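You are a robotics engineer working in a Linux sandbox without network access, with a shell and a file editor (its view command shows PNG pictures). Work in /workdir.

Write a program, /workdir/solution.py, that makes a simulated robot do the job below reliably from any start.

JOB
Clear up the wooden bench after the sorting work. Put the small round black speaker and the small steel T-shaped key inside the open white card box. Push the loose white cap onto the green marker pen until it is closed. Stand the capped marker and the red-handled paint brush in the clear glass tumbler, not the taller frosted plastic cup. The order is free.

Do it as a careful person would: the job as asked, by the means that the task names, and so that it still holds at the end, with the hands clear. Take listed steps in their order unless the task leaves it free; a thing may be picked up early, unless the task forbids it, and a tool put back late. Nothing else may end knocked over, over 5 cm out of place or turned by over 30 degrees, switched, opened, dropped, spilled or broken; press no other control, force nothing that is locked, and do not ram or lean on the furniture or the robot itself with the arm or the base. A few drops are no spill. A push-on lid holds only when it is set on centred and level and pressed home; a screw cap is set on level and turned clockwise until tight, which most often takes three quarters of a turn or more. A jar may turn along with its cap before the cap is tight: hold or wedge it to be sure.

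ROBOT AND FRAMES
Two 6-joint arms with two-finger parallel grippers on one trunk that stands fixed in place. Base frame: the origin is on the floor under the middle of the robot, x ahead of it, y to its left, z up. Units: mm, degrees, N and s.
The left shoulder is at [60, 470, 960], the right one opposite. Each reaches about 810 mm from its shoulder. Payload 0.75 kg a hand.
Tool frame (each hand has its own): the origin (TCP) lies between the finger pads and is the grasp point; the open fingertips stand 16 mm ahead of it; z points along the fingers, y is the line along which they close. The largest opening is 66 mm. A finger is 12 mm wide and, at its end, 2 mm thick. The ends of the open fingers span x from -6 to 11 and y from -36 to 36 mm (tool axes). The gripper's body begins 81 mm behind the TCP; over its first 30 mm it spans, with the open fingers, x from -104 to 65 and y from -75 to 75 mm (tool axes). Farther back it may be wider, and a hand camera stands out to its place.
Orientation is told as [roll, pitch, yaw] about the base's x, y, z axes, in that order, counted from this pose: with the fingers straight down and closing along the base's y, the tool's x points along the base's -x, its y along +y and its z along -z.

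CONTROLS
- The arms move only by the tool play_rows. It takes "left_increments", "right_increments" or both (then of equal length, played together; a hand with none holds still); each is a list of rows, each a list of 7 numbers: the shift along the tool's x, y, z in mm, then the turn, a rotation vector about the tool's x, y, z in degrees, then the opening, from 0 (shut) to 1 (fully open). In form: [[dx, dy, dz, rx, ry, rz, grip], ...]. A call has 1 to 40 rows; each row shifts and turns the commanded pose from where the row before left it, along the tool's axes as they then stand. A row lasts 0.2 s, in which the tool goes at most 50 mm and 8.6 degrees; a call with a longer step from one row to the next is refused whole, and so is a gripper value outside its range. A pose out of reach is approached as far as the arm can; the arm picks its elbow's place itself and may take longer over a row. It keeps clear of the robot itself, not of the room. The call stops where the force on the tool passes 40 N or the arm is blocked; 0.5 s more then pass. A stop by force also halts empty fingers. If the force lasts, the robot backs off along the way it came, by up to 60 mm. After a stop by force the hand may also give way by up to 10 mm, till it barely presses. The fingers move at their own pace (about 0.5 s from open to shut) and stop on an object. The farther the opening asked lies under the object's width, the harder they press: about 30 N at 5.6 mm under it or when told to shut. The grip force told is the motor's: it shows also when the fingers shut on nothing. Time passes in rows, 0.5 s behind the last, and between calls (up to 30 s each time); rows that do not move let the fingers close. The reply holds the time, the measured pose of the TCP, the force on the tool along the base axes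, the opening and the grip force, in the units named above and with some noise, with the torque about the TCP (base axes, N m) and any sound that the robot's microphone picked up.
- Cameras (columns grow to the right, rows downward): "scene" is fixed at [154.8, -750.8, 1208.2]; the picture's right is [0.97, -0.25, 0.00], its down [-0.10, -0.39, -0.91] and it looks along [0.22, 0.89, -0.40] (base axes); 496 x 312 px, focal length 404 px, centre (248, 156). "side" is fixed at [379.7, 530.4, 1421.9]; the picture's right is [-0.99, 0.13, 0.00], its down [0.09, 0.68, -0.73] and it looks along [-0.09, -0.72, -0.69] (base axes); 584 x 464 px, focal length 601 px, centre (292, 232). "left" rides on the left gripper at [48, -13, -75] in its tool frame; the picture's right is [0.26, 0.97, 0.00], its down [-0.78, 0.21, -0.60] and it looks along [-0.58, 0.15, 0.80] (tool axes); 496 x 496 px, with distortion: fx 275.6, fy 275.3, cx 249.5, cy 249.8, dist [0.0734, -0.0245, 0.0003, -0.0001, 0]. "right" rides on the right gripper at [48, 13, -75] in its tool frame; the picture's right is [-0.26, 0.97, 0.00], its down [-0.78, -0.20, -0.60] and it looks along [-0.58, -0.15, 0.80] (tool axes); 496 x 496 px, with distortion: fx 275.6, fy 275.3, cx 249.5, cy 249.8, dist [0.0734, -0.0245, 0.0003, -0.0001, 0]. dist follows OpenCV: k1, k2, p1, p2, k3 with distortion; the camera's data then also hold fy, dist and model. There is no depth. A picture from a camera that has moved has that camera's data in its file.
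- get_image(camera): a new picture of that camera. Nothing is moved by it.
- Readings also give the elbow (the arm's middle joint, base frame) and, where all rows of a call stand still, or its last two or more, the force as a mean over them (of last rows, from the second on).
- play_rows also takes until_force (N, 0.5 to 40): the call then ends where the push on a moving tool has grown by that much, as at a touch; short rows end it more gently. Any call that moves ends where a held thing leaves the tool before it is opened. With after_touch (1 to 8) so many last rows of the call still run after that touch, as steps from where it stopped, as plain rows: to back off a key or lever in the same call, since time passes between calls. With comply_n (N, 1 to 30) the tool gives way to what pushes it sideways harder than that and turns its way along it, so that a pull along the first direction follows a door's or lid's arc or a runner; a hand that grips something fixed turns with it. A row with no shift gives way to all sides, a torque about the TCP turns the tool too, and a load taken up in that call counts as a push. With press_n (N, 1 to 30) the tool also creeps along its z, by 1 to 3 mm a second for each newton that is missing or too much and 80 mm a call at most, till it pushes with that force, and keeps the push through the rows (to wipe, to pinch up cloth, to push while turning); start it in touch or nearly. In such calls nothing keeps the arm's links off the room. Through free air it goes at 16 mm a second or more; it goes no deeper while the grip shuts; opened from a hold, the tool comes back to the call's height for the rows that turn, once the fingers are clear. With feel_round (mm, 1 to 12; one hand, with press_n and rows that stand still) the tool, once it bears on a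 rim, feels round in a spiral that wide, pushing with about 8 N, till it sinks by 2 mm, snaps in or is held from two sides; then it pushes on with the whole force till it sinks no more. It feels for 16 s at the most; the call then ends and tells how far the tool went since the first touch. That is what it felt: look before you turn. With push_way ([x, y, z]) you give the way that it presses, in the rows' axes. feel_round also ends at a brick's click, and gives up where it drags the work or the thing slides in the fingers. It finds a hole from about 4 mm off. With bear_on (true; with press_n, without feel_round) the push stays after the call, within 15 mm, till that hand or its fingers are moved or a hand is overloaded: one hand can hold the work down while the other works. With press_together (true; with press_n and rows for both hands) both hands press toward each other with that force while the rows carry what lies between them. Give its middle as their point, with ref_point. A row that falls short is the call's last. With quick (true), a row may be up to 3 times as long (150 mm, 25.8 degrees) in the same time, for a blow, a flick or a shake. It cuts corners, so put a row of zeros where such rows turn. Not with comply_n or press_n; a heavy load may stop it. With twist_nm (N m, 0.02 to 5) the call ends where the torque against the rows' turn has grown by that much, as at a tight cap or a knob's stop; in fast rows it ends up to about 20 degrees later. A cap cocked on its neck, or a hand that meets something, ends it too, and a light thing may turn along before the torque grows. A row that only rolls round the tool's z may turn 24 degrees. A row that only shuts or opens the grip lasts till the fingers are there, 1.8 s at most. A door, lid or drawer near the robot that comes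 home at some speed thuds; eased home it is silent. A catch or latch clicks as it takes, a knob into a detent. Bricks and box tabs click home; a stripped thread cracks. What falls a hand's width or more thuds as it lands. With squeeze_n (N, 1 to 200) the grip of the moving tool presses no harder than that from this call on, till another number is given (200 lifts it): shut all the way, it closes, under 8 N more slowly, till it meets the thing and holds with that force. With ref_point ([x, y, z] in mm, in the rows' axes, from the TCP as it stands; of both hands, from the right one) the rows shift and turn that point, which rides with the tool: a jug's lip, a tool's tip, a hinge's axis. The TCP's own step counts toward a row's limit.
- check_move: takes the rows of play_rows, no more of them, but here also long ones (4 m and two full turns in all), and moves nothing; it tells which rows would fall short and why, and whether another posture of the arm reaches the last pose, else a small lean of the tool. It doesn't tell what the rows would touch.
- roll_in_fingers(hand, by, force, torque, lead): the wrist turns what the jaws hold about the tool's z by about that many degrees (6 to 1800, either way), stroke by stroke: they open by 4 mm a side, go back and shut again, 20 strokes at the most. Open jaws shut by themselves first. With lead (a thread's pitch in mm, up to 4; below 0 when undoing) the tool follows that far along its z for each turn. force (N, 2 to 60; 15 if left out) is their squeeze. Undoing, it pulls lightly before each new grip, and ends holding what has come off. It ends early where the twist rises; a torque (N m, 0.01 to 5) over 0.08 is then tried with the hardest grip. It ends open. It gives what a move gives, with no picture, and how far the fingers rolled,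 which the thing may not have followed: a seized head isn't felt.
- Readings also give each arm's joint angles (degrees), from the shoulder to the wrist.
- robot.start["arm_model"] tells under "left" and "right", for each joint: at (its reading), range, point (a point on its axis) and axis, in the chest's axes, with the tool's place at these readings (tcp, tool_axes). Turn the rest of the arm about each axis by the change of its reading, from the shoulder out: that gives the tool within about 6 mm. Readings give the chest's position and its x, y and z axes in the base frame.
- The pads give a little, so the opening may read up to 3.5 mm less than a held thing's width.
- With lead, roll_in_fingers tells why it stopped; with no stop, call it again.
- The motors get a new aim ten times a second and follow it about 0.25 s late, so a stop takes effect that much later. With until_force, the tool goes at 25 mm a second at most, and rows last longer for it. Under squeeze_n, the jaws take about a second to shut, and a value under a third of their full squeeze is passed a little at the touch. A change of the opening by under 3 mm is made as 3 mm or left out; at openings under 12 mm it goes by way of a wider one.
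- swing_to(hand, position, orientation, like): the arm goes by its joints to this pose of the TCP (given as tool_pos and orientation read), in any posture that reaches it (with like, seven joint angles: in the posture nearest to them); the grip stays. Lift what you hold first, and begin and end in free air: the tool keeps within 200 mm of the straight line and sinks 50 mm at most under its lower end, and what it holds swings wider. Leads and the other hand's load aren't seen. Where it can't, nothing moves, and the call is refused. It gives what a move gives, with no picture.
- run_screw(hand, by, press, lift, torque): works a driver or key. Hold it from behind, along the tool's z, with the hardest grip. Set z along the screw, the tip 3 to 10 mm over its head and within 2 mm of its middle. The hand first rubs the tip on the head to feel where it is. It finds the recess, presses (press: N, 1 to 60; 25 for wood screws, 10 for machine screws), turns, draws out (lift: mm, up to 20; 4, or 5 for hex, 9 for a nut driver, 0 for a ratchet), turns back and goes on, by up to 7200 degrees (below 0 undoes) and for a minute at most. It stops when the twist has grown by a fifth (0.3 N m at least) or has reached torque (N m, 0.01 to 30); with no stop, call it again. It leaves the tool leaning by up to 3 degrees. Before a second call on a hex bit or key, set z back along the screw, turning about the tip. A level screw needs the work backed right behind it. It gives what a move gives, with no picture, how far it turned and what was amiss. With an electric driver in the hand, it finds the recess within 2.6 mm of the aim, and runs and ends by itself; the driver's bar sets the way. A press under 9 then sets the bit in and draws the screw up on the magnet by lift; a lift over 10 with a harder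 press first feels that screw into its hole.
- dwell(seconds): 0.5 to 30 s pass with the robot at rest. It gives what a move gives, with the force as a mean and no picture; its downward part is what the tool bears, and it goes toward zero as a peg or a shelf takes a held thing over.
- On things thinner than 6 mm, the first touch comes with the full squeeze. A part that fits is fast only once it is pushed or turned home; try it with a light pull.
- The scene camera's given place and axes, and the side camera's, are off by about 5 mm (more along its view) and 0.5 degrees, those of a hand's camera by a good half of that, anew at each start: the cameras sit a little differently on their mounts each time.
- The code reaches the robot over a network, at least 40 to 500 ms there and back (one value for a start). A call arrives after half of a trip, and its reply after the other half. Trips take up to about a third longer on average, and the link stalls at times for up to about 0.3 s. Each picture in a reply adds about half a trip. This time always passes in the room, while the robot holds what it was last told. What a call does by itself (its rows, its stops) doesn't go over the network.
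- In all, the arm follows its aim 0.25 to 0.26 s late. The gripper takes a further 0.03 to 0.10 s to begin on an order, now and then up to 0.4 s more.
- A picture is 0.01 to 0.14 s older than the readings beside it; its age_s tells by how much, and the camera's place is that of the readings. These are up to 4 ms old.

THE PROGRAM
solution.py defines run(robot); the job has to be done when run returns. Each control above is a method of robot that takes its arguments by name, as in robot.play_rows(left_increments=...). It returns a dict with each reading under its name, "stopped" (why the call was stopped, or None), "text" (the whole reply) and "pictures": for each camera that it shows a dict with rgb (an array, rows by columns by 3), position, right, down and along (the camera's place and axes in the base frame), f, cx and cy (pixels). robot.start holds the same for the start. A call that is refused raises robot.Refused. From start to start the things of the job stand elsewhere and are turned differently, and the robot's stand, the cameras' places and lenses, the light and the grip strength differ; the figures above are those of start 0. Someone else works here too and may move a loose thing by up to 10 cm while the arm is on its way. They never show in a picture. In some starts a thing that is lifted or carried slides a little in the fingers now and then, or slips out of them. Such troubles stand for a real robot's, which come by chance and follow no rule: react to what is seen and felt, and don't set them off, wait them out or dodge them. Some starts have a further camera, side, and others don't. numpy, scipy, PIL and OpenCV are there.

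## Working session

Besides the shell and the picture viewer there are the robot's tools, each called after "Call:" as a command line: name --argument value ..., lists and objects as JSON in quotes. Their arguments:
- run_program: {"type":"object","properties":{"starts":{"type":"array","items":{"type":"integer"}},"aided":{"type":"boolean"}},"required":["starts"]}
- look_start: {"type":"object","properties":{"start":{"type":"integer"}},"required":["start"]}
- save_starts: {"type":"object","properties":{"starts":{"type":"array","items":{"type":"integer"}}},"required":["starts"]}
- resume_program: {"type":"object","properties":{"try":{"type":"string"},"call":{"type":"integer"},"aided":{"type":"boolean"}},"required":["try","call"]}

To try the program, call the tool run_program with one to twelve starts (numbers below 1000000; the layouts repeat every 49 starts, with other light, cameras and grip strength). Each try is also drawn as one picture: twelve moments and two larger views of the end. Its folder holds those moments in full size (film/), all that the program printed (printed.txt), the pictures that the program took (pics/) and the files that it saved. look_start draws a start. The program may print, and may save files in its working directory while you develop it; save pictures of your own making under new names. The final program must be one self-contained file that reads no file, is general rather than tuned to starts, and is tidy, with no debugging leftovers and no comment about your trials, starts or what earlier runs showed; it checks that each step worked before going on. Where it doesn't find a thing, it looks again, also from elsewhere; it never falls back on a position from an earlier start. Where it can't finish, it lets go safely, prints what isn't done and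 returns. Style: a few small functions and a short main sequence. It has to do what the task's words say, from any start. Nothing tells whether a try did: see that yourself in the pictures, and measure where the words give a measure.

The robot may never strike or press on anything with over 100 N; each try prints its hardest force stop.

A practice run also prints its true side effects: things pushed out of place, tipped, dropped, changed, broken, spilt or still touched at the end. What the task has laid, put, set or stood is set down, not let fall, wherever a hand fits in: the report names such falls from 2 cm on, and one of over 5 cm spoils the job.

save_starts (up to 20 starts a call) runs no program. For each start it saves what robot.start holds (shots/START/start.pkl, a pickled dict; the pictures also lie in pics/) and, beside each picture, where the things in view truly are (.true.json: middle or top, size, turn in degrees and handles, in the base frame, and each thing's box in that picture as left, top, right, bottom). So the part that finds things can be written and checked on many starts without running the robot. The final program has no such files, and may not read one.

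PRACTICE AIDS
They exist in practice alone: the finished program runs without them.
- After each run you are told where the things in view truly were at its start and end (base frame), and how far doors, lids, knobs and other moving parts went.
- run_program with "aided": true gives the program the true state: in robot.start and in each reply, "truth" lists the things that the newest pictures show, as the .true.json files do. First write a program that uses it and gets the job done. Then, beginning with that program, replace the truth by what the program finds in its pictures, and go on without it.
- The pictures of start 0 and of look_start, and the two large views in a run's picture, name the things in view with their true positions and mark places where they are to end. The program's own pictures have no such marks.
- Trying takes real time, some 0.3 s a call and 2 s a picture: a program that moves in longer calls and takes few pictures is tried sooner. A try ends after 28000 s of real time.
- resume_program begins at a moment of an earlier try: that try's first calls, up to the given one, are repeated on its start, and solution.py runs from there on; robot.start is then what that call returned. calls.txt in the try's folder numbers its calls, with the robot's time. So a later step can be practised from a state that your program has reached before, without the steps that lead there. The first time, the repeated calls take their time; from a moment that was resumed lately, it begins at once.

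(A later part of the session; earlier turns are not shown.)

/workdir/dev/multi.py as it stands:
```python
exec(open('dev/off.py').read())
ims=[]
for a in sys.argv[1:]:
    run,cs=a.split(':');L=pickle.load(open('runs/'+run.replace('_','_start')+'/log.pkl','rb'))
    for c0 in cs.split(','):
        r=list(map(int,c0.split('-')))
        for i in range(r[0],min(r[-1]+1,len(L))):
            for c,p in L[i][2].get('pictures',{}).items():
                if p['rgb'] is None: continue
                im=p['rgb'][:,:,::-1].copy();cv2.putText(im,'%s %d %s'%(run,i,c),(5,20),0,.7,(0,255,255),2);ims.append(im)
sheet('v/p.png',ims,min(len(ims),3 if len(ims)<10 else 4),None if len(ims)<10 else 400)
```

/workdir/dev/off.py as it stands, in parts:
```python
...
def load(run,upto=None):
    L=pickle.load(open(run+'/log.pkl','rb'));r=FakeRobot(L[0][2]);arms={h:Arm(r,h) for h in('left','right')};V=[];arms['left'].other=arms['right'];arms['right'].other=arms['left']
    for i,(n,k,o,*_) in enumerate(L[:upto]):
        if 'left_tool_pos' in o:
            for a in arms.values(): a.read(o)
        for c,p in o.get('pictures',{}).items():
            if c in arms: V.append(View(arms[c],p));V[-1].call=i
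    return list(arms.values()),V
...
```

Call:
run_program --starts '[202,203,204,205,206,207,208,209,210,211,212,213]'

```text
start 202: the program ran to its end; ended at 754 s after 253 calls; force stops 0; side effects: none; picture: runs/036_start202/film.png
truly, at the start (base frame, mm): small black speaker middle [401.0, -54.0, 742.0], turned 48.0 degrees; white card insert top [593.0, -70.0, 736.0], turned 73.0 degrees; small steel t key middle [387.0, -188.0, 738.0], turned -103.0 degrees; green marker middle [345.0, -25.0, 743.0], turned 0.0 degrees; glass tumbler middle [500.0, 130.0, 780.0], turned -90.0 degrees; narrow red paint brush middle [410.0, 209.0, 741.0], turned -91.0 degrees; marker cap middle [345.0, 102.0, 752.0], turned -90.0 degrees; frosted plastic cup middle [588.0, 110.0, 797.0], turned -90.0 degrees; pale grey light switch middle [427.0, -302.0, 740.0], turned -73.0 degrees; black webbing strap middle [416.0, -338.0, 743.0], its own corners [[414.0, -465.0, 735.0], [406.0, -305.0, 747.0], [387.0, -282.0, 741.0], [384.0, -458.0, 735.0]], 88% lying open; black three-way socket wrench middle [515.0, 285.0, 742.0], turned -90.0 degrees; black trim bar middle [570.0, -170.0, 741.0], turned 0.0 degrees; red perfume bottle middle [571.0, -271.0, 749.0], turned 35.0 degrees; white card insert middle [593.0, -70.0, 763.0], turned 73.0 degrees; perfume bottle sprayer middle [612.0, -242.0, 749.0], slid to -0.0 (shut 0.0, open 2.0); blue bottle opener middle [546.0, -343.0, 736.0], turned -150.0 degrees
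truly, at the end (base frame, mm): small black speaker middle [614.0, -42.0, 746.0], turned 61.0 degrees; white card insert top [591.0, -68.0, 736.0], turned 72.0 degrees; small steel t key middle [592.0, -84.0, 742.0], turned 82.0 degrees; green marker middle [502.0, 149.0, 800.0], turned -39.0 degrees; glass tumbler middle [500.0, 130.0, 780.0], turned -90.0 degrees; narrow red paint brush middle [478.0, 124.0, 818.0], turned -165.0 degrees; black webbing strap middle [416.0, -338.0, 743.0], its own corners [[414.0, -465.0, 735.0], [406.0, -305.0, 747.0], [387.0, -282.0, 741.0], [384.0, -458.0, 735.0]], 88% lying open; pale grey light switch middle [427.0, -302.0, 740.0], turned -73.0 degrees; marker cap middle [502.0, 148.0, 853.0], turned 108.0 degrees; black power adapter middle [451.0, -539.0, 749.0], turned 176.0 degrees; black three-way socket wrench middle [515.0, 285.0, 742.0], turned -90.0 degrees; big led bulb middle [520.0, -483.0, 765.0], turned -76.0 degrees; blue plastic clip middle [474.0, -581.0, 744.0], turned -178.0 degrees; blue bottle opener middle [546.0, -343.0, 736.0], turned -150.0 degrees; red perfume bottle middle [571.0, -271.0, 749.0], turned 35.0 degrees; round yellow sticker middle [468.0, -644.0, 762.0], its own corners [[455.0, -635.0, 762.0], [459.0, -657.0, 762.0], [485.0, -652.0, 762.0], [481.0, -630.0, 762.0]], 100% lying open
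truly, parts that move: perfume bottle sprayer slides from 0 (shut) to 2 (open) mm: -0 at the start, -0 to -0 on the way, -0 at the end
Trouble: the cap did not go onto the marker
Trouble: the fingers missed the brush
Trouble: the brush was not where it had been seen

start 203: the program ran to its end; ended at 752 s after 261 calls; force stops 0; side effects: none; picture: runs/036_start203/film.png
truly, at the start (base frame, mm): small black speaker middle [386.0, -196.0, 742.0], turned 47.0 degrees; white card insert top [567.0, -98.0, 736.0], turned 8.0 degrees; small steel t key middle [455.0, -44.0, 738.0], turned 151.0 degrees; green marker middle [345.0, -25.0, 743.0], turned 0.0 degrees; glass tumbler middle [500.0, 130.0, 780.0], turned -90.0 degrees; narrow red paint brush middle [409.0, 128.0, 741.0], turned 103.0 degrees; marker cap middle [345.0, 102.0, 752.0], turned -90.0 degrees; frosted plastic cup middle [588.0, 110.0, 797.0], turned -90.0 degrees; pale grey light switch middle [427.0, -302.0, 740.0], turned -73.0 degrees; black webbing strap middle [416.0, -338.0, 743.0], its own corners [[414.0, -466.0, 735.0], [406.0, -305.0, 747.0], [387.0, -282.0, 741.0], [384.0, -459.0, 735.0]], 88% lying open; black three-way socket wrench middle [515.0, 285.0, 742.0], turned -90.0 degrees; white card insert middle [567.0, -98.0, 763.0], turned 8.0 degrees; black trim bar middle [570.0, -170.0, 741.0], turned 0.0 degrees; red perfume bottle middle [571.0, -271.0, 749.0], turned 35.0 degrees
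truly, at the end (base frame, mm): small black speaker middle [589.0, -96.0, 746.0], turned 38.0 degrees; white card insert top [567.0, -98.0, 736.0], turned 8.0 degrees; small steel t key middle [547.0, -95.0, 742.0], turned 6.0 degrees; green marker middle [477.0, 129.0, 800.0], turned 164.0 degrees; glass tumbler middle [500.0, 130.0, 780.0], turned -90.0 degrees; narrow red paint brush middle [512.0, 149.0, 818.0], turned 57.0 degrees; black webbing strap middle [416.0, -338.0, 743.0], its own corners [[414.0, -466.0, 735.0], [406.0, -305.0, 747.0], [387.0, -282.0, 741.0], [384.0, -459.0, 735.0]], 88% lying open; pale grey light switch middle [427.0, -302.0, 740.0], turned -73.0 degrees; marker cap middle [476.0, 130.0, 853.0], turned -75.0 degrees; black power adapter middle [451.0, -539.0, 749.0], turned 176.0 degrees; big led bulb middle [520.0, -483.0, 765.0], turned -76.0 degrees; black three-way socket wrench middle [515.0, 285.0, 742.0], turned -90.0 degrees; blue plastic clip middle [473.0, -581.0, 744.0], turned -178.0 degrees; blue bottle opener middle [545.0, -343.0, 736.0], turned -150.0 degrees; red perfume bottle middle [571.0, -271.0, 749.0], turned 35.0 degrees; white power adapter middle [468.0, -643.0, 748.0], turned -79.0 degrees
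truly, parts that move: perfume bottle sprayer slides from 0 (shut) to 2 (open) mm: -0 at the start, -0 to -0 on the way, -0 at the end
Trouble: the fingers missed the key
Trouble: the key was not where it had been seen
Trouble: no hand can bring the key to the box

start 204: the program ran to its end; ended at 639 s after 243 calls; force stops 0; side effects: none; picture: runs/036_start204/film.png
truly, at the start (base frame, mm): small black speaker middle [435.0, -37.0, 742.0], turned -133.0 degrees; white card insert top [553.0, -44.0, 736.0], turned -106.0 degrees; small steel t key middle [399.0, -154.0, 738.0], turned 113.0 degrees; green marker middle [345.0, -25.0, 743.0], turned 0.0 degrees; glass tumbler middle [500.0, 130.0, 780.0], turned -90.0 degrees; narrow red paint brush middle [394.0, 254.0, 741.0], turned 102.0 degrees; pale grey light switch middle [427.0, -302.0, 740.0], turned -73.0 degrees; marker cap middle [345.0, 102.0, 752.0], turned -90.0 degrees; black webbing strap middle [416.0, -338.0, 743.0], its own corners [[414.0, -466.0, 735.0], [406.0, -305.0, 747.0], [387.0, -282.0, 741.0], [384.0, -459.0, 735.0]], 88% lying open; white card insert middle [553.0, -44.0, 763.0], turned -106.0 degrees; black trim bar middle [570.0, -170.0, 741.0], turned 0.0 degrees; red perfume bottle middle [571.0, -271.0, 749.0], turned 35.0 degrees; perfume bottle sprayer middle [612.0, -242.0, 749.0], slid to -0.0 (shut 0.0, open 2.0); blue bottle opener middle [545.0, -343.0, 736.0], turned -150.0 degrees; frosted plastic cup middle [588.0, 110.0, 797.0], turned -90.0 degrees
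truly, at the end (base frame, mm): small black speaker middle [570.0, -12.0, 752.0], turned 120.0 degrees; white card insert top [553.0, -44.0, 736.0], turned -106.0 degrees; small steel t key middle [566.0, -53.0, 742.0], turned 90.0 degrees; green marker middle [476.0, 125.0, 800.0], turned 161.0 degrees; glass tumbler middle [500.0, 130.0, 780.0], turned -90.0 degrees; narrow red paint brush middle [527.0, 137.0, 822.0], turned 11.0 degrees; black webbing strap middle [416.0, -338.0, 743.0], its own corners [[414.0, -466.0, 735.0], [406.0, -305.0, 747.0], [387.0, -282.0, 741.0], [384.0, -459.0, 735.0]], 88% lying open; pale grey light switch middle [427.0, -302.0, 740.0], turned -73.0 degrees; marker cap middle [477.0, 124.0, 853.0], turned 102.0 degrees; black power adapter middle [451.0, -539.0, 749.0], turned 176.0 degrees; black three-way socket wrench middle [515.0, 285.0, 742.0], turned -90.0 degrees; big led bulb middle [520.0, -483.0, 765.0], turned -76.0 degrees; blue plastic clip middle [473.0, -581.0, 744.0], turned -178.0 degrees; blue bottle opener middle [545.0, -343.0, 736.0], turned -150.0 degrees; red perfume bottle middle [571.0, -271.0, 749.0], turned 35.0 degrees; round yellow sticker middle [468.0, -644.0, 762.0], its own corners [[455.0, -635.0, 762.0], [459.0, -657.0, 762.0], [485.0, -652.0, 762.0], [480.0, -630.0, 762.0]], 100% lying open
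truly, parts that move: perfume bottle sprayer slides from 0 (shut) to 2 (open) mm: -0 at the start, -0 to -0 on the way, -0 at the end

start 205: the program ran to its end; ended at 635 s after 218 calls; force stops 0; side effects: none; picture: runs/036_start205/film.png
truly, at the start (base frame, mm): small black speaker middle [385.0, -139.0, 742.0], turned -131.0 degrees; white card insert top [584.0, -73.0, 736.0], turned -163.0 degrees; small steel t key middle [425.0, -207.0, 738.0], turned -165.0 degrees; green marker middle [345.0, -25.0, 743.0], turned 0.0 degrees; glass tumbler middle [500.0, 130.0, 780.0], turned -90.0 degrees; narrow red paint brush middle [407.0, 97.0, 741.0], turned -86.0 degrees; marker cap middle [345.0, 102.0, 752.0], turned -90.0 degrees; frosted plastic cup middle [588.0, 110.0, 797.0], turned -90.0 degrees; black three-way socket wrench middle [515.0, 285.0, 742.0], turned -90.0 degrees; white card insert middle [584.0, -73.0, 763.0], turned -163.0 degrees; pale grey light switch middle [427.0, -302.0, 740.0], turned -73.0 degrees; black webbing strap middle [416.0, -338.0, 743.0], its own corners [[414.0, -466.0, 735.0], [406.0, -305.0, 747.0], [387.0, -282.0, 741.0], [384.0, -459.0, 735.0]], 88% lying open
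truly, at the end (base frame, mm): small black speaker middle [612.0, -49.0, 746.0], turned -129.0 degrees; white card insert top [584.0, -73.0, 736.0], turned -163.0 degrees; small steel t key middle [569.0, -74.0, 742.0], turned 27.0 degrees; green marker middle [479.0, 139.0, 801.0], turned 142.0 degrees; glass tumbler middle [500.0, 130.0, 780.0], turned -90.0 degrees; narrow red paint brush middle [495.0, 109.0, 818.0], turned -107.0 degrees; black webbing strap middle [416.0, -338.0, 743.0], its own corners [[414.0, -466.0, 735.0], [406.0, -305.0, 747.0], [387.0, -282.0, 741.0], [384.0, -459.0, 735.0]], 88% lying open; marker cap middle [471.0, 143.0, 853.0], turned 108.0 degrees; pale grey light switch middle [427.0, -302.0, 740.0], turned -73.0 degrees; black power adapter middle [451.0, -539.0, 749.0], turned 176.0 degrees; black three-way socket wrench middle [515.0, 285.0, 742.0], turned -90.0 degrees; big led bulb middle [520.0, -483.0, 765.0], turned -76.0 degrees; blue bottle opener middle [545.0, -343.0, 736.0], turned -150.0 degrees; red perfume bottle middle [571.0, -271.0, 749.0], turned 35.0 degrees; white power adapter middle [468.0, -643.0, 748.0], turned -79.0 degrees
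truly, parts that move: perfume bottle sprayer slides from 0 (shut) to 2 (open) mm: -0 at the start, -0 to -0 on the way, -0 at the end
Trouble: the brush was not where it had been seen

start 206: the program ran to its end; ended at 594 s after 198 calls; force stops 1, the hardest at 40 N; side effects: none; picture: runs/036_start206/film.png
truly, at the start (base frame, mm): small black speaker middle [421.0, -119.0, 742.0], turned 145.0 degrees; small steel t key middle [509.0, -200.0, 738.0], turned 112.0 degrees; green marker middle [395.0, -25.0, 743.0], turned 0.0 degrees; glass tumbler middle [550.0, 130.0, 780.0], turned -90.0 degrees; narrow red paint brush middle [475.0, 170.0, 741.0], turned 110.0 degrees; marker cap middle [395.0, 102.0, 752.0], turned -90.0 degrees; pale grey light switch middle [477.0, -302.0, 740.0], turned -73.0 degrees; black webbing strap middle [466.0, -338.0, 743.0], its own corners [[464.0, -465.0, 735.0], [456.0, -305.0, 747.0], [437.0, -282.0, 741.0], [434.0, -458.0, 735.0]], 88% lying open; white card insert middle [583.0, -50.0, 763.0], turned 133.0 degrees; frosted plastic cup middle [638.0, 110.0, 797.0], turned -90.0 degrees; black trim bar middle [620.0, -170.0, 741.0], turned 0.0 degrees; black three-way socket wrench middle [565.0, 285.0, 742.0], turned -90.0 degrees; red perfume bottle middle [621.0, -271.0, 749.0], turned 35.0 degrees; perfume bottle sprayer middle [662.0, -242.0, 749.0], slid to -0.0 (shut 0.0, open 2.0); blue bottle opener middle [596.0, -343.0, 736.0], turned -150.0 degrees
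truly, at the end (base frame, mm): small black speaker middle [601.0, -48.0, 746.0], turned 63.0 degrees; small steel t key middle [571.0, -37.0, 742.0], turned 43.0 degrees; green marker middle [534.0, 148.0, 801.0], turned -23.0 degrees; glass tumbler middle [550.0, 130.0, 780.0], turned -90.0 degrees; narrow red paint brush middle [562.0, 109.0, 818.0], turned -75.0 degrees; black webbing strap middle [466.0, -338.0, 743.0], its own corners [[464.0, -465.0, 735.0], [456.0, -305.0, 747.0], [437.0, -282.0, 741.0], [434.0, -458.0, 735.0]], 88% lying open; pale grey light switch middle [477.0, -302.0, 740.0], turned -73.0 degrees; marker cap middle [533.0, 147.0, 853.0], turned 69.0 degrees; black power adapter middle [501.0, -539.0, 749.0], turned 176.0 degrees; black three-way socket wrench middle [565.0, 285.0, 742.0], turned -90.0 degrees; big led bulb middle [570.0, -483.0, 765.0], turned -76.0 degrees; blue plastic clip middle [524.0, -581.0, 744.0], turned -178.0 degrees
truly, parts that move: perfume bottle sprayer slides from 0 (shut) to 2 (open) mm: -0 at the start, -0 to -0 on the way, -0 at the end
Trouble: the right hand was stopped: stopped in row 2 (right hand): the force on the tool passed its limit at 40 N (the readings are from after the stop); the commanded pose is now the measured one

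start 207: the program ran to its end; ended at 663 s after 235 calls; force stops 0; side effects: none; picture: runs/036_start207/film.png
truly, at the start (base frame, mm): small black speaker middle [399.0, -113.0, 742.0], turned -32.0 degrees; white card insert top [516.0, -56.0, 736.0], turned -179.0 degrees; small steel t key middle [374.0, -208.0, 738.0], turned 15.0 degrees; green marker middle [345.0, -25.0, 743.0], turned 0.0 degrees; glass tumbler middle [500.0, 130.0, 780.0], turned -90.0 degrees; narrow red paint brush middle [425.0, 169.0, 741.0], turned 110.0 degrees; marker cap middle [345.0, 102.0, 752.0], turned -90.0 degrees; frosted plastic cup middle [588.0, 110.0, 797.0], turned -90.0 degrees; white card insert middle [516.0, -56.0, 763.0], turned -179.0 degrees; black three-way socket wrench middle [515.0, 285.0, 742.0], turned -90.0 degrees; pale grey light switch middle [427.0, -302.0, 740.0], turned -73.0 degrees; black webbing strap middle [416.0, -338.0, 743.0], its own corners [[414.0, -466.0, 735.0], [406.0, -305.0, 747.0], [387.0, -282.0, 741.0], [384.0, -459.0, 735.0]], 88% lying open
truly, at the end (base frame, mm): small black speaker middle [530.0, -41.0, 746.0], turned 48.0 degrees; white card insert top [516.0, -55.0, 736.0], turned -179.0 degrees; small steel t key middle [517.0, -53.0, 742.0], turned 97.0 degrees; green marker middle [496.0, 156.0, 801.0], turned -18.0 degrees; glass tumbler middle [500.0, 130.0, 780.0], turned -90.0 degrees; narrow red paint brush middle [505.0, 103.0, 823.0], turned -84.0 degrees; black webbing strap middle [416.0, -338.0, 743.0], its own corners [[414.0, -466.0, 735.0], [406.0, -305.0, 747.0], [387.0, -282.0, 741.0], [384.0, -459.0, 735.0]], 88% lying open; marker cap middle [496.0, 159.0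, 853.0], turned -110.0 degrees; pale grey light switch middle [427.0, -302.0, 740.0], turned -73.0 degrees; black power adapter middle [451.0, -539.0, 749.0], turned 176.0 degrees; black three-way socket wrench middle [515.0, 285.0, 742.0], turned -90.0 degrees; big led bulb middle [520.0, -483.0, 765.0], turned -76.0 degrees; blue plastic clip middle [473.0, -581.0, 744.0], turned -178.0 degrees; blue bottle opener middle [545.0, -343.0, 736.0], turned -150.0 degrees; red perfume bottle middle [571.0, -271.0, 749.0], turned 35.0 degrees; white power adapter middle [468.0, -643.0, 748.0], turned -79.0 degrees
truly, parts that move: perfume bottle sprayer slides from 0 (shut) to 2 (open) mm: -0 at the start, -0 to -0 on the way, -0 at the end
Trouble: the fingers missed the speaker
Trouble: the speaker was not where it had been seen

start 208: the program ran to its end; ended at 667 s after 240 calls; force stops 0; side effects: none; picture: runs/036_start208/film.png
truly, at the start (base frame, mm): small black speaker middle [441.0, -213.0, 742.0], turned -80.0 degrees; white card insert top [582.0, -173.0, 736.0], turned 119.0 degrees; small steel t key middle [459.0, -127.0, 738.0], turned -105.0 degrees; green marker middle [345.0, -125.0, 743.0], turned 0.0 degrees; glass tumbler middle [500.0, 30.0, 780.0], turned -90.0 degrees; narrow red paint brush middle [425.0, 69.0, 741.0], turned 110.0 degrees; marker cap middle [345.0, 2.0, 752.0], turned -90.0 degrees; frosted plastic cup middle [588.0, 10.0, 797.0], turned -90.0 degrees; black three-way socket wrench middle [515.0, 185.0, 742.0], turned -90.0 degrees; pale grey light switch middle [427.0, -402.0, 740.0], turned -73.0 degrees; black webbing strap middle [416.0, -438.0, 743.0], its own corners [[414.0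, -566.0, 735.0], [406.0, -405.0, 747.0], [387.0, -382.0, 741.0], [384.0, -559.0, 735.0]], 88% lying open; black trim bar middle [570.0, -270.0, 741.0], turned 0.0 degrees; white card insert middle [582.0, -173.0, 763.0], turned 119.0 degrees; red perfume bottle middle [571.0, -371.0, 749.0], turned 35.0 degrees; perfume bottle sprayer middle [612.0, -342.0, 749.0], slid to -0.0 (shut 0.0, open 2.0); blue bottle opener middle [545.0, -443.0, 736.0], turned -150.0 degrees
truly, at the end (base frame, mm): small black speaker middle [596.0, -192.0, 748.0], turned 179.0 degrees; white card insert top [582.0, -173.0, 736.0], turned 119.0 degrees; small steel t key middle [589.0, -159.0, 742.0], turned 119.0 degrees; green marker middle [489.0, 46.0, 799.0], turned 71.0 degrees; glass tumbler middle [500.0, 30.0, 780.0], turned -90.0 degrees; narrow red paint brush middle [520.0, 36.0, 818.0], turned 31.0 degrees; black webbing strap middle [416.0, -438.0, 743.0], its own corners [[414.0, -566.0, 735.0], [406.0, -405.0, 747.0], [387.0, -382.0, 741.0], [384.0, -559.0, 735.0]], 88% lying open; pale grey light switch middle [427.0, -402.0, 740.0], turned -73.0 degrees; red perfume bottle middle [571.0, -371.0, 749.0], turned 35.0 degrees; blue bottle opener middle [545.0, -443.0, 736.0], turned -150.0 degrees; big led bulb middle [520.0, -583.0, 765.0], turned -76.0 degrees; black three-way socket wrench middle [515.0, 185.0, 742.0], turned -90.0 degrees; black power adapter middle [451.0, -639.0, 749.0], turned 176.0 degrees; marker cap middle [500.0, 65.0, 846.0], turned 37.0 degrees; black trim bar middle [570.0, -270.0, 741.0], turned 0.0 degrees
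truly, parts that move: perfume bottle sprayer slides from 0 (shut) to 2 (open) mm: -0 at the start, -0 to -0 on the way, -0 at the end

start 209: the program ran to its end; ended at 627 s after 216 calls; force stops 0; side effects: none; picture: runs/036_start209/film.png
truly, at the start (base frame, mm): small black speaker middle [420.0, -72.0, 742.0], turned -136.0 degrees; white card insert top [582.0, -36.0, 736.0], turned 23.0 degrees; small steel t key middle [381.0, -146.0, 738.0], turned 126.0 degrees; green marker middle [345.0, -25.0, 743.0], turned 0.0 degrees; glass tumbler middle [500.0, 130.0, 780.0], turned -90.0 degrees; narrow red paint brush middle [425.0, 169.0, 741.0], turned 110.0 degrees; marker cap middle [345.0, 102.0, 752.0], turned -90.0 degrees; frosted plastic cup middle [588.0, 110.0, 797.0], turned -90.0 degrees; black three-way socket wrench middle [515.0, 285.0, 742.0], turned -90.0 degrees; pale grey light switch middle [427.0, -302.0, 740.0], turned -73.0 degrees; black webbing strap middle [416.0, -338.0, 743.0], its own corners [[414.0, -466.0, 735.0], [406.0, -305.0, 747.0], [387.0, -282.0, 741.0], [384.0, -459.0, 735.0]], 88% lying open; black trim bar middle [570.0, -170.0, 741.0], turned 0.0 degrees; white card insert middle [582.0, -36.0, 763.0], turned 23.0 degrees; red perfume bottle middle [571.0, -271.0, 749.0], turned 35.0 degrees; perfume bottle sprayer middle [612.0, -242.0, 749.0], slid to -0.0 (shut 0.0, open 2.0); blue bottle opener middle [545.0, -343.0, 736.0], turned -150.0 degrees
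truly, at the end (base frame, mm): small black speaker middle [600.0, -18.0, 746.0], turned 36.0 degrees; white card insert top [583.0, -36.0, 736.0], turned 23.0 degrees; small steel t key middle [560.0, -40.0, 742.0], turned 20.0 degrees; green marker middle [491.0, 151.0, 801.0], turned 139.0 degrees; glass tumbler middle [500.0, 130.0, 780.0], turned -90.0 degrees; narrow red paint brush middle [480.0, 120.0, 818.0], turned -156.0 degrees; black webbing strap middle [416.0, -338.0, 743.0], its own corners [[414.0, -466.0, 735.0], [406.0, -305.0, 747.0], [387.0, -282.0, 741.0], [384.0, -459.0, 735.0]], 88% lying open; marker cap middle [489.0, 162.0, 852.0], turned -113.0 degrees; pale grey light switch middle [427.0, -302.0, 740.0], turned -73.0 degrees; black power adapter middle [451.0, -539.0, 749.0], turned 176.0 degrees; big led bulb middle [520.0, -483.0, 765.0], turned -76.0 degrees; black three-way socket wrench middle [515.0, 285.0, 742.0], turned -90.0 degrees; blue plastic clip middle [473.0, -581.0, 744.0], turned -178.0 degrees; blue bottle opener middle [545.0, -343.0, 736.0], turned -150.0 degrees; red perfume bottle middle [571.0, -271.0, 749.0], turned 35.0 degrees; white power adapter middle [468.0, -643.0, 748.0], turned -79.0 degrees
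truly, parts that move: perfume bottle sprayer slides from 0 (shut) to 2 (open) mm: -0 at the start, -0 to -0 on the way, -0 at the end

start 210: the program ran to its end; ended at 596 s after 206 calls; force stops 0; side effects: none; picture: runs/036_start210/film.png
truly, at the start (base frame, mm): small black speaker middle [413.0, -40.0, 742.0], turned 49.0 degrees; white card insert top [565.0, -41.0, 736.0], turned -172.0 degrees; small steel t key middle [439.0, -114.0, 738.0], turned 88.0 degrees; green marker middle [345.0, -25.0, 743.0], turned 0.0 degrees; glass tumbler middle [500.0, 130.0, 780.0], turned -90.0 degrees; narrow red paint brush middle [403.0, 202.0, 741.0], turned -86.0 degrees; pale grey light switch middle [427.0, -302.0, 740.0], turned -73.0 degrees; marker cap middle [345.0, 102.0, 752.0], turned -90.0 degrees; black webbing strap middle [416.0, -338.0, 743.0], its own corners [[414.0, -466.0, 735.0], [406.0, -305.0, 747.0], [387.0, -282.0, 741.0], [384.0, -459.0, 735.0]], 88% lying open; white card insert middle [565.0, -41.0, 763.0], turned -172.0 degrees; black trim bar middle [570.0, -170.0, 741.0], turned 0.0 degrees; red perfume bottle middle [571.0, -271.0, 749.0], turned 35.0 degrees; perfume bottle sprayer middle [612.0, -242.0, 749.0], slid to -0.0 (shut 0.0, open 2.0); blue bottle opener middle [545.0, -343.0, 736.0], turned -150.0 degrees; frosted plastic cup middle [588.0, 110.0, 797.0], turned -90.0 degrees
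truly, at the end (base frame, mm): small black speaker middle [591.0, -20.0, 750.0], turned -98.0 degrees; small steel t key middle [574.0, -42.0, 742.0], turned 102.0 degrees; green marker middle [478.0, 122.0, 800.0], turned 163.0 degrees; glass tumbler middle [500.0, 130.0, 780.0], turned -90.0 degrees; narrow red paint brush middle [520.0, 143.0, 819.0], turned 48.0 degrees; black webbing strap middle [416.0, -338.0, 743.0], its own corners [[414.0, -466.0, 735.0], [406.0, -305.0, 747.0], [387.0, -282.0, 741.0], [384.0, -459.0, 735.0]], 88% lying open; pale grey light switch middle [427.0, -302.0, 740.0], turned -73.0 degrees; marker cap middle [477.0, 122.0, 853.0], turned -53.0 degrees; black power adapter middle [451.0, -539.0, 749.0], turned 176.0 degrees; black three-way socket wrench middle [515.0, 285.0, 742.0], turned -90.0 degrees; big led bulb middle [520.0, -483.0, 765.0], turned -76.0 degrees; blue plastic clip middle [473.0, -581.0, 744.0], turned -178.0 degrees; blue bottle opener middle [545.0, -343.0, 736.0], turned -150.0 degrees; red perfume bottle middle [571.0, -271.0, 749.0], turned 35.0 degrees; white power adapter middle [468.0, -643.0, 748.0], turned -79.0 degrees
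truly, parts that move: perfume bottle sprayer slides from 0 (shut) to 2 (open) mm: -0 at the start, -0 to -0 on the way, -0 at the end

start 211: the program ran to its end; ended at 633 s after 207 calls; force stops 0; side effects: none; picture: runs/036_start211/film.png
truly, at the start (base frame, mm): small black speaker middle [368.0, -161.0, 742.0], turned 60.0 degrees; white card insert top [572.0, 2.0, 736.0], turned -2.0 degrees; small steel t key middle [441.0, -131.0, 738.0], turned -111.0 degrees; green marker middle [345.0, -25.0, 743.0], turned 0.0 degrees; glass tumbler middle [500.0, 130.0, 780.0], turned -90.0 degrees; narrow red paint brush middle [425.0, 170.0, 741.0], turned 110.0 degrees; marker cap middle [345.0, 102.0, 752.0], turned -90.0 degrees; frosted plastic cup middle [588.0, 110.0, 797.0], turned -90.0 degrees; black three-way socket wrench middle [515.0, 285.0, 742.0], turned -90.0 degrees; pale grey light switch middle [427.0, -302.0, 740.0], turned -73.0 degrees; black webbing strap middle [416.0, -338.0, 743.0], its own corners [[414.0, -465.0, 735.0], [406.0, -305.0, 747.0], [387.0, -282.0, 741.0], [384.0, -458.0, 735.0]], 88% lying open; white card insert middle [572.0, 2.0, 763.0], turned -2.0 degrees
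truly, at the end (base frame, mm): small black speaker middle [564.0, -4.0, 746.0], turned -77.0 degrees; white card insert top [572.0, 2.0, 736.0], turned -2.0 degrees; small steel t key middle [570.0, 20.0, 742.0], turned 4.0 degrees; green marker middle [484.0, 140.0, 801.0], turned 131.0 degrees; glass tumbler middle [500.0, 130.0, 780.0], turned -90.0 degrees; narrow red paint brush middle [491.0, 109.0, 818.0], turned -116.0 degrees; black webbing strap middle [416.0, -338.0, 743.0], its own corners [[414.0, -465.0, 735.0], [406.0, -305.0, 747.0], [387.0, -282.0, 741.0], [384.0, -458.0, 735.0]], 88% lying open; pale grey light switch middle [427.0, -302.0, 740.0], turned -73.0 degrees; marker cap middle [482.0, 140.0, 853.0], turned 91.0 degrees; black power adapter middle [451.0, -539.0, 749.0], turned 176.0 degrees; big led bulb middle [520.0, -483.0, 765.0], turned -76.0 degrees; black three-way socket wrench middle [515.0, 285.0, 742.0], turned -90.0 degrees; blue plastic clip middle [474.0, -581.0, 744.0], turned -178.0 degrees; blue bottle opener middle [546.0, -343.0, 736.0], turned -150.0 degrees; red perfume bottle middle [571.0, -271.0, 749.0], turned 35.0 degrees; round yellow sticker middle [468.0, -644.0, 762.0], its own corners [[455.0, -635.0, 762.0], [459.0, -657.0, 762.0], [485.0, -652.0, 762.0], [481.0, -630.0, 762.0]], 100% lying open
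truly, parts that move: perfume bottle sprayer slides from 0 (shut) to 2 (open) mm: -0 at the start, -0 to -0 on the way, -0 at the end

start 212: the program ran to its end; ended at 654 s after 205 calls; force stops 0; side effects: none; picture: runs/036_start212/film.png
truly, at the start (base frame, mm): small black speaker middle [395.0, -134.0, 742.0], turned -17.0 degrees; white card insert top [583.0, -62.0, 736.0], turned 52.0 degrees; small steel t key middle [416.0, -66.0, 738.0], turned -149.0 degrees; green marker middle [345.0, -25.0, 743.0], turned 0.0 degrees; glass tumbler middle [444.0, 59.0, 780.0], turned -149.0 degrees; narrow red paint brush middle [361.0, 225.0, 741.0], turned 85.0 degrees; marker cap middle [345.0, 102.0, 752.0], turned -90.0 degrees; frosted plastic cup middle [588.0, 110.0, 797.0], turned -90.0 degrees; black three-way socket wrench middle [515.0, 285.0, 742.0], turned -90.0 degrees; pale grey light switch middle [427.0, -302.0, 740.0], turned -73.0 degrees; black webbing strap middle [416.0, -338.0, 743.0], its own corners [[414.0, -466.0, 735.0], [406.0, -305.0, 747.0], [387.0, -282.0, 741.0], [384.0, -459.0, 735.0]], 88% lying open; white card insert middle [583.0, -62.0, 763.0], turned 52.0 degrees; black trim bar middle [570.0, -170.0, 741.0], turned 0.0 degrees
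truly, at the end (base frame, mm): small black speaker middle [611.0, -46.0, 751.0], turned 20.0 degrees; white card insert top [582.0, -62.0, 736.0], turned 52.0 degrees; small steel t key middle [585.0, -60.0, 742.0], turned 68.0 degrees; green marker middle [432.0, 75.0, 800.0], turned -169.0 degrees; glass tumbler middle [444.0, 59.0, 780.0], turned -149.0 degrees; narrow red paint brush middle [458.0, 77.0, 818.0], turned 57.0 degrees; black webbing strap middle [416.0, -338.0, 743.0], its own corners [[414.0, -466.0, 735.0], [406.0, -305.0, 747.0], [387.0, -282.0, 741.0], [384.0, -459.0, 735.0]], 88% lying open; pale grey light switch middle [427.0, -302.0, 740.0], turned -73.0 degrees; marker cap middle [440.0, 94.0, 847.0], turned -174.0 degrees; black power adapter middle [451.0, -539.0, 749.0], turned 176.0 degrees; black three-way socket wrench middle [515.0, 285.0, 742.0], turned -90.0 degrees; big led bulb middle [520.0, -483.0, 765.0], turned -76.0 degrees; blue bottle opener middle [545.0, -343.0, 736.0], turned -150.0 degrees; red perfume bottle middle [571.0, -271.0, 749.0], turned 35.0 degrees; white power adapter middle [468.0, -643.0, 748.0], turned -79.0 degrees
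truly, parts that move: perfume bottle sprayer slides from 0 (shut) to 2 (open) mm: -0 at the start, -0 to -0 on the way, -0 at the end

start 213: the program ran to its end; ended at 656 s after 231 calls; force stops 0; side effects: none; picture: runs/036_start213/film.png
truly, at the start (base frame, mm): small black speaker middle [438.0, -131.0, 742.0], turned -69.0 degrees; white card insert top [467.0, 25.0, 736.0], turned 0.0 degrees; small steel t key middle [516.0, -121.0, 738.0], turned -18.0 degrees; green marker middle [345.0, -25.0, 743.0], turned 0.0 degrees; glass tumbler middle [500.0, 130.0, 780.0], turned -90.0 degrees; narrow red paint brush middle [425.0, 169.0, 741.0], turned 110.0 degrees; white card insert middle [467.0, 25.0, 763.0], turned 0.0 degrees; marker cap middle [345.0, 102.0, 752.0], turned -90.0 degrees; pale grey light switch middle [427.0, -302.0, 740.0], turned -73.0 degrees; black webbing strap middle [416.0, -338.0, 743.0], its own corners [[414.0, -466.0, 735.0], [406.0, -305.0, 747.0], [387.0, -282.0, 741.0], [384.0, -459.0, 735.0]], 88% lying open; black trim bar middle [570.0, -170.0, 741.0], turned 0.0 degrees; red perfume bottle middle [571.0, -271.0, 749.0], turned 35.0 degrees; frosted plastic cup middle [588.0, 110.0, 797.0], turned -90.0 degrees; black three-way socket wrench middle [515.0, 285.0, 742.0], turned -90.0 degrees; perfume bottle sprayer middle [612.0, -242.0, 749.0], slid to -0.0 (shut 0.0, open 2.0); blue bottle opener middle [545.0, -343.0, 736.0], turned -150.0 degrees
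truly, at the end (base frame, mm): small black speaker middle [497.0, 37.0, 752.0], turned 62.0 degrees; white card insert top [467.0, 25.0, 736.0], turned 0.0 degrees; small steel t key middle [453.0, 29.0, 742.0], turned -7.0 degrees; green marker middle [482.0, 180.0, 800.0], turned -10.0 degrees; glass tumbler middle [505.0, 184.0, 780.0], turned -89.0 degrees; narrow red paint brush middle [521.0, 190.0, 821.0], turned -8.0 degrees; marker cap middle [482.0, 181.0, 853.0], turned -98.0 degrees; black webbing strap middle [416.0, -338.0, 743.0], its own corners [[414.0, -466.0, 735.0], [406.0, -305.0, 747.0], [387.0, -282.0, 741.0], [384.0, -459.0, 735.0]], 88% lying open; pale grey light switch middle [427.0, -302.0, 740.0], turned -73.0 degrees; black power adapter middle [451.0, -539.0, 749.0], turned 176.0 degrees; black three-way socket wrench middle [515.0, 285.0, 742.0], turned -90.0 degrees; big led bulb middle [520.0, -483.0, 765.0], turned -76.0 degrees; blue plastic clip middle [473.0, -581.0, 744.0], turned -178.0 degrees; blue bottle opener middle [545.0, -343.0, 736.0], turned -150.0 degrees; red perfume bottle middle [571.0, -271.0, 749.0], turned 35.0 degrees; round yellow sticker middle [468.0, -644.0, 762.0], its own corners [[455.0, -635.0, 762.0], [459.0, -657.0, 762.0], [485.0, -652.0, 762.0], [480.0, -630.0, 762.0]], 100% lying open
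truly, parts that move: perfume bottle sprayer slides from 0 (shut) to 2 (open) mm: -0 at the start, -0 to -0 on the way, -0 at the end
Trouble: the tumbler was not where it had been seen
```

```bash
cd /workdir; for d in runs/036_start*; do echo "${d##*start}: $(grep -h 'inside\|swung' $d/notes.txt | cut -d' ' -f3- | tr '\n' '|' | sed 's/  */ /g')"; done; echo; grep -v "see it" runs/036_start206/notes.txt | grep -B8 -A8 TROUBLE | cut -c1-200; echo; grep -v "see it" runs/036_start202/notes.txt | grep -B12 -A10 "TROUBLE the cap" | cut -c1-220
```

```text
202: key 0.79 [41. 6. 2.]|speaker 0.92 [ 27. -18. 2.]|capped marker [0.25 0.57] 0.94 [-1. 13. 13.]|brush [0.34 0.43] 0.61 [19. 3. 13.]|
203: key 0.97 [-19. 5. 2.]|speaker 0.99 [21. -2. 2.]|capped marker [0.25 0.38] 0.93 [-12. 3. 12.]|brush [0.49 0.54] 0.66 [ -8. -15. 13.]|
204: key 0.93 [47. 4. 2.]|speaker 0.86 [ 44. -16. 2.]|capped marker [0.25 0.57] 0.93 [-14. -3. 12.]|brush [0.7 0.78] 0.69 [-8. -1. 13.]|
205: key 0.89 [-15. 3. 2.]|speaker 0.86 [26. 8. 2.]|capped marker [0.25 0.62] 0.89 [-11. 6. 13.]|brush [0.42 0.93] 0.73 [ 5. 20. 13.]|
206: key 0.91 [17. 1. 2.]|speaker 0.93 [-15. -16. 2.]|capped marker [0.12 0.5 ] 0.89 [-10. 9. 12.]|brush [0.69 0.93] 0.75 [ 2. 20. 13.]|
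207: key 0.77 [-1. -1. 2.]|speaker 0.95 [16. 10. 2.]|capped marker [0.25 0.38] 0.95 [-2. 10. 12.]|brush [0.18 0.81] 0.69 [ 3. 8. 13.]|
208: key 0.82 [ 7. -13. 2.]|speaker 0.97 [-18. -4. 2.]|capped marker [0.25 0.34] 0.85 [-8. 4. 13.]|brush [0.29 0.96] 0.74 [-18. -15. 14.]|
209: key 0.93 [-17. 7. 2.]|speaker 0.96 [24. 12. 2.]|capped marker [0.25 0.31] 0.94 [-6. 13. 13.]|brush [0.18 0.61] 0.3 [16. 10. 17.]|brush [0. 0.5 0.56] 0.49 [19. 7. 14.]|
210: key 0.88 [ 9. -3. 2.]|speaker 1.0 [38. 14. 2.]|capped marker [0.13 0.51] 0.97 [-12. -5. 12.]|brush [0.59 0.66] 0.74 [ -9. -20. 16.]|
211: key 0.05 [-14. -3. 2.]|key 0.9 [-7. 15. 2.]|speaker 0.87 [ 6. -10. 2.]|capped marker [0.25 0.67] 0.85 [-7. 10. 13.]|brush [0.34 0.92] 0.71 [10. 19. 15.]|
212: key 0.84 [ 3. -6. 2.]|speaker 0.97 [ 38. -20. 2.]|capped marker [0.44 0.51] 0.86 [-13. 3. 13.]|brush [0.39 1. ] 0.62 [ -9. -16. 14.]|
213: key 0.94 [-15. 1. 2.]|speaker 0.82 [42. 10. 2.]|capped marker [0.25 0.45] 0.95 [-14. -1. 12.]|brush [0.55 0.96] 0.79 [-19. 13. 14.]|

65 put the key in the box [ 10.   2.   0. 270. -29.  -0.] 31.4
67 look key 0.9 [0.9 1.8]
70 at [ 0.9 -0.1  0.2]
71 width 5.0 5.2
73 load key 0.98 [1.2 3.1] 2
73 put the key in the box [  8. -12.   0. 270. -29.   0.] 31.5
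75 look box 0.97 [0.5 0.7]
75 load key 0.97 [0.9 0.6] 2
76 TROUBLE the right hand was stopped: stopped in row 2 (right hand): the force on the tool passed its limit at 40 N (the readings are from after the stop); the commanded pose is now the measured one
76 put the key in the box [  8.  18.   0. 269. -29.  -1.] 30.2
78 look box 1.0 [0.6 0.1]
78 load key 0.98 [1.1 1.3] 2
81 put [-0.   0.5  1.4]
82 put [ 0.6  0.1 -3.6]
83 put [ 0.  -0.5  1.9]
84 look box 0.92 [0.9 0.4]
89 look box 1.0 [0. 0.]

128 take the cap [26. 50.  0.  0.] 0.1
131 look cap 1.0 [0.6 1.1]
135 at [ 0.1 -0.9  1.4]
136 width 15.5 17.0
138 load cap 0.93 [1.1 0.4] 2
138 bring the hands together [122. -37. 121.  94.  64.   9. 155.] 10.8
143 load marker 0.88 [1.5 2.1] 2
143 across 2.5
143 load cap 0.99 [1.  0.9] 2
143 across 1.4
146 across 0.2
146 across 0.5
163 TROUBLE the cap did not go onto the marker
163 bring the hands together [125.  -1.  99. 104.  64.  22. 152.] 8.8
168 load marker 0.82 [3.5 0.5] 2
168 across 1.6
168 load cap 0.97 [1.3 1. ] 2
168 across 1.6
171 across 0.4
171 across 0.1
183 enter [ 1.  -0.8  7.1]
186 press snap 15.0 [12.  12.2 13.1] [15.5, 15.5]
190 put the capped marker in the tumbler [ 2. -1. 15. 62. -9. -0.] 4.9
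```

```bash
cd /workdir && export OMP_NUM_THREADS=1 && python3 - <<'EOF'
import pickle,numpy as np
np.set_printoptions(linewidth=200,suppress=True,precision=1)
L=pickle.load(open('runs/036_start206/log.pkl','rb'))
for i in range(73,82):
    n,k,o=L[i]
    if 'right_tool_pos' in o: print(i,n,o['right_tool_pos'],o['right_wrist_force'],o['right_joint angles'],o.get('heard'),bool(o['stopped']))
L=pickle.load(open('runs/036_start202/log.pkl','rb'))
for i in list(range(143,165))+list(range(171,185)):
    n,k,o=L[i]
    if n=='play_rows': print(i,[x[0] for x in k],np.array(o['left_tool_pos']),np.array(o['left_wrist_force']),np.array(o['right_tool_pos']),np.array(o['right_wrist_force']),o.get('heard'))
EOF
python3 dev/multi.py 036_206:75,78 036_202:145,146,167,168,170,171
```

```text
74 play_rows [601.5, -53.3, 850.7] [-27.5, -19.8, 0.9] [36.3, 59.1, 0.0, 38.3, 5.5, 53.3, -9.3] None False
76 play_rows [598.6, -51.4, 849.3] [-12.6, -8.3, 0.2] [36.4, 58.5, 0.0, 39.7, 6.4, 52.4, -9.7] None True
77 play_rows [581.4, -33.0, 846.1] [23.8, 19.5, -3.9] [38.6, 58.6, 0.0, 40.1, 5.9, 52.5, -7.0] None False
79 play_rows [580.2, -30.2, 846.6] [-24.0, -20.5, 0.2] [38.9, 58.6, 0.0, 40.1, 5.7, 52.2, -6.1] None False
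80 play_rows [582.8, -27.3, 844.6] [-20.4, -15.8, 1.3] [38.9, 59.7, 0.0, 38.4, 5.9, 52.3, -6.2] None False
81 play_rows [582.1, -29.0, 818.8] [5.2, 4.5, 5.7] [38.9, 60.8, 0.0, 41.2, 5.9, 48.3, -6.7] None False
144 ['l'] [450.3  40.6 896. ] [-12.7  10.    4.6] [443.5 -36.7 851.6] [0.2 1.  4.4] None
147 ['r', 'l'] [450.6  40.4 895.6] [-8.2  7.7  4.2] [443.6 -37.  853.8] [2.8 2.7 4.2] None
148 ['r', 'l'] [448.7  39.3 894.8] [-6.1  3.8  4.3] [443.5 -37.2 853.5] [1.6 1.6 3.9] None
149 ['l'] [448.5  37.4 893.5] [-12.7  11.1   4.7] [443.4 -37.4 853.2] [1.4 1.8 5.4] None
150 ['l'] [448.5  33.4 892.4] [-14.4  10.6   3.5] [443.2 -37.5 852.8] [1.3 0.9 4.6] None
151 ['r', 'l'] [449.9  33.  892.1] [-6.9  7.2  4.1] [443.  -37.6 852.4] [1.4 1.3 3.4] None
152 ['r', 'l'] [449.1  33.5 891. ] [-11.8   8.4   3.9] [443.  -37.6 852.2] [-1.  -2.7  4. ] None
153 ['l'] [449.6  29.  889.2] [-4.6  4.4  4.8] [442.9 -37.7 852. ] [-2.  -3.   3.5] None
154 ['l'] [449.2  27.3 886.4] [-12.4  10.6   4.6] [443.  -37.8 851.9] [1.6 2.9 2.1] None
155 ['r', 'l'] [449.3  26.5 887. ] [-12.6  10.3   4. ] [443.  -38.2 851.5] [-2.  -4.7  4.3] None
156 ['l'] [451.   24.1 886.4] [-13.1  12.1   5.1] [443.1 -39.  850.8] [-1.8 -5.1  4.4] None
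157 ['l'] [453.1  21.7 885.2] [-13.3  13.4   6.1] [444.5 -41.  849.6] [-2.2 -6.2  4. ] None
158 ['r', 'l'] [453.2  21.4 884.7] [-12.2  12.    5.6] [444.6 -41.4 849.2] [ 1.1  2.4 -0.6] None
159 ['r', 'l'] [452.   21.2 884.7] [-11.7  10.3   4.2] [444.6 -41.8 849.5] [-2.1 -5.1  5. ] None
160 ['l'] [454.3  18.9 884.1] [-13.8  14.9   6. ] [446.5 -43.8 848.9] [-0.7 -5.3  4.4] None
161 ['l'] [456.2  16.8 882.6] [-14.2  17.3   6.6] [447.7 -46.  847.7] [ 0.2 -6.5  2.8] None
162 ['l'] [457.6  15.1 881.7] [-12.4  17.6   7.1] [449.  -47.9 846.7] [ 0.  -6.5  3.1] None
163 ['l'] [445.4  57.  898. ] [ 14.  -11.2  -8.8] [442.2 -39.4 848.2] [-1.2 -3.3  2.7] None
164 ['r'] [444.5  57.8 899.2] [ 9.5 -5.4 -7.7] [ 402.8 -191.1  836.1] [10. 15. -7.] None
172 ['r', 'l'] [442.   79.1 873. ] [-11.4   7.3   4.8] [449.1  -1.  832.1] [-3.5 -8.9  5.9] None
173 ['r', 'l'] [442.6  78.8 873.7] [-9.   7.1  5.4] [449.2  -0.8 832.2] [-3.  -8.   5.4] None
174 ['l'] [443.3  76.3 871. ] [-11.1   9.2   5.6] [449.2  -0.6 832.2] [-2.6 -7.8  4.6] None
175 ['r', 'l'] [443.9  76.6 869.7] [-11.4   8.7   3.8] [449.6  -0.  833.7] [-0.8 -3.5  3.9] None
176 ['r', 'l'] [443.2  75.2 871.1] [-11.6   8.1   4.9] [449.2   0.4 833.1] [-2.2 -1.9  4.3] None
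177 ['l'] [444.2  71.8 868.9] [-11.4   8.8   5.2] [449.1   0.5 832.8] [-2.7 -6.2  4.7] None
178 ['l'] [445.4  69.3 867.3] [-11.8   8.8   5.7] [449.1   0.6 832.6] [-2.8 -5.1  4.5] None
179 ['l'] [446.7  65.2 866.1] [-12.7  10.6   4.4] [449.4   0.2 832.3] [-3.3 -4.5  4.7] None
180 ['r', 'l'] [446.7  65.1 865.6] [-12.9   9.5   5.2] [449.5   0.1 832.1] [-0.7 -1.9  2.3] None
181 ['r', 'l'] [446.9  65.3 865.1] [-10.1   8.9   5. ] [450.1  -0.5 832.6] [-2.4 -4.4  5.1] None
182 ['l'] [448.2  64.  864. ] [-11.7  11.6   6.9] [451.   -1.5 832.2] [-1.6 -7.   5.5] None
183 ['l'] [449.   59.3 860.9] [-10.6  10.    6.4] [449.8  -0.5 832.4] [-1.1 -2.6  3.5] None
184 ['r', 'l'] [447.4  57.1 860.3] [-4.8  9.1  3.9] [447.4   2.1 832.8] [ 6.4  0.8 -7.4] None
```

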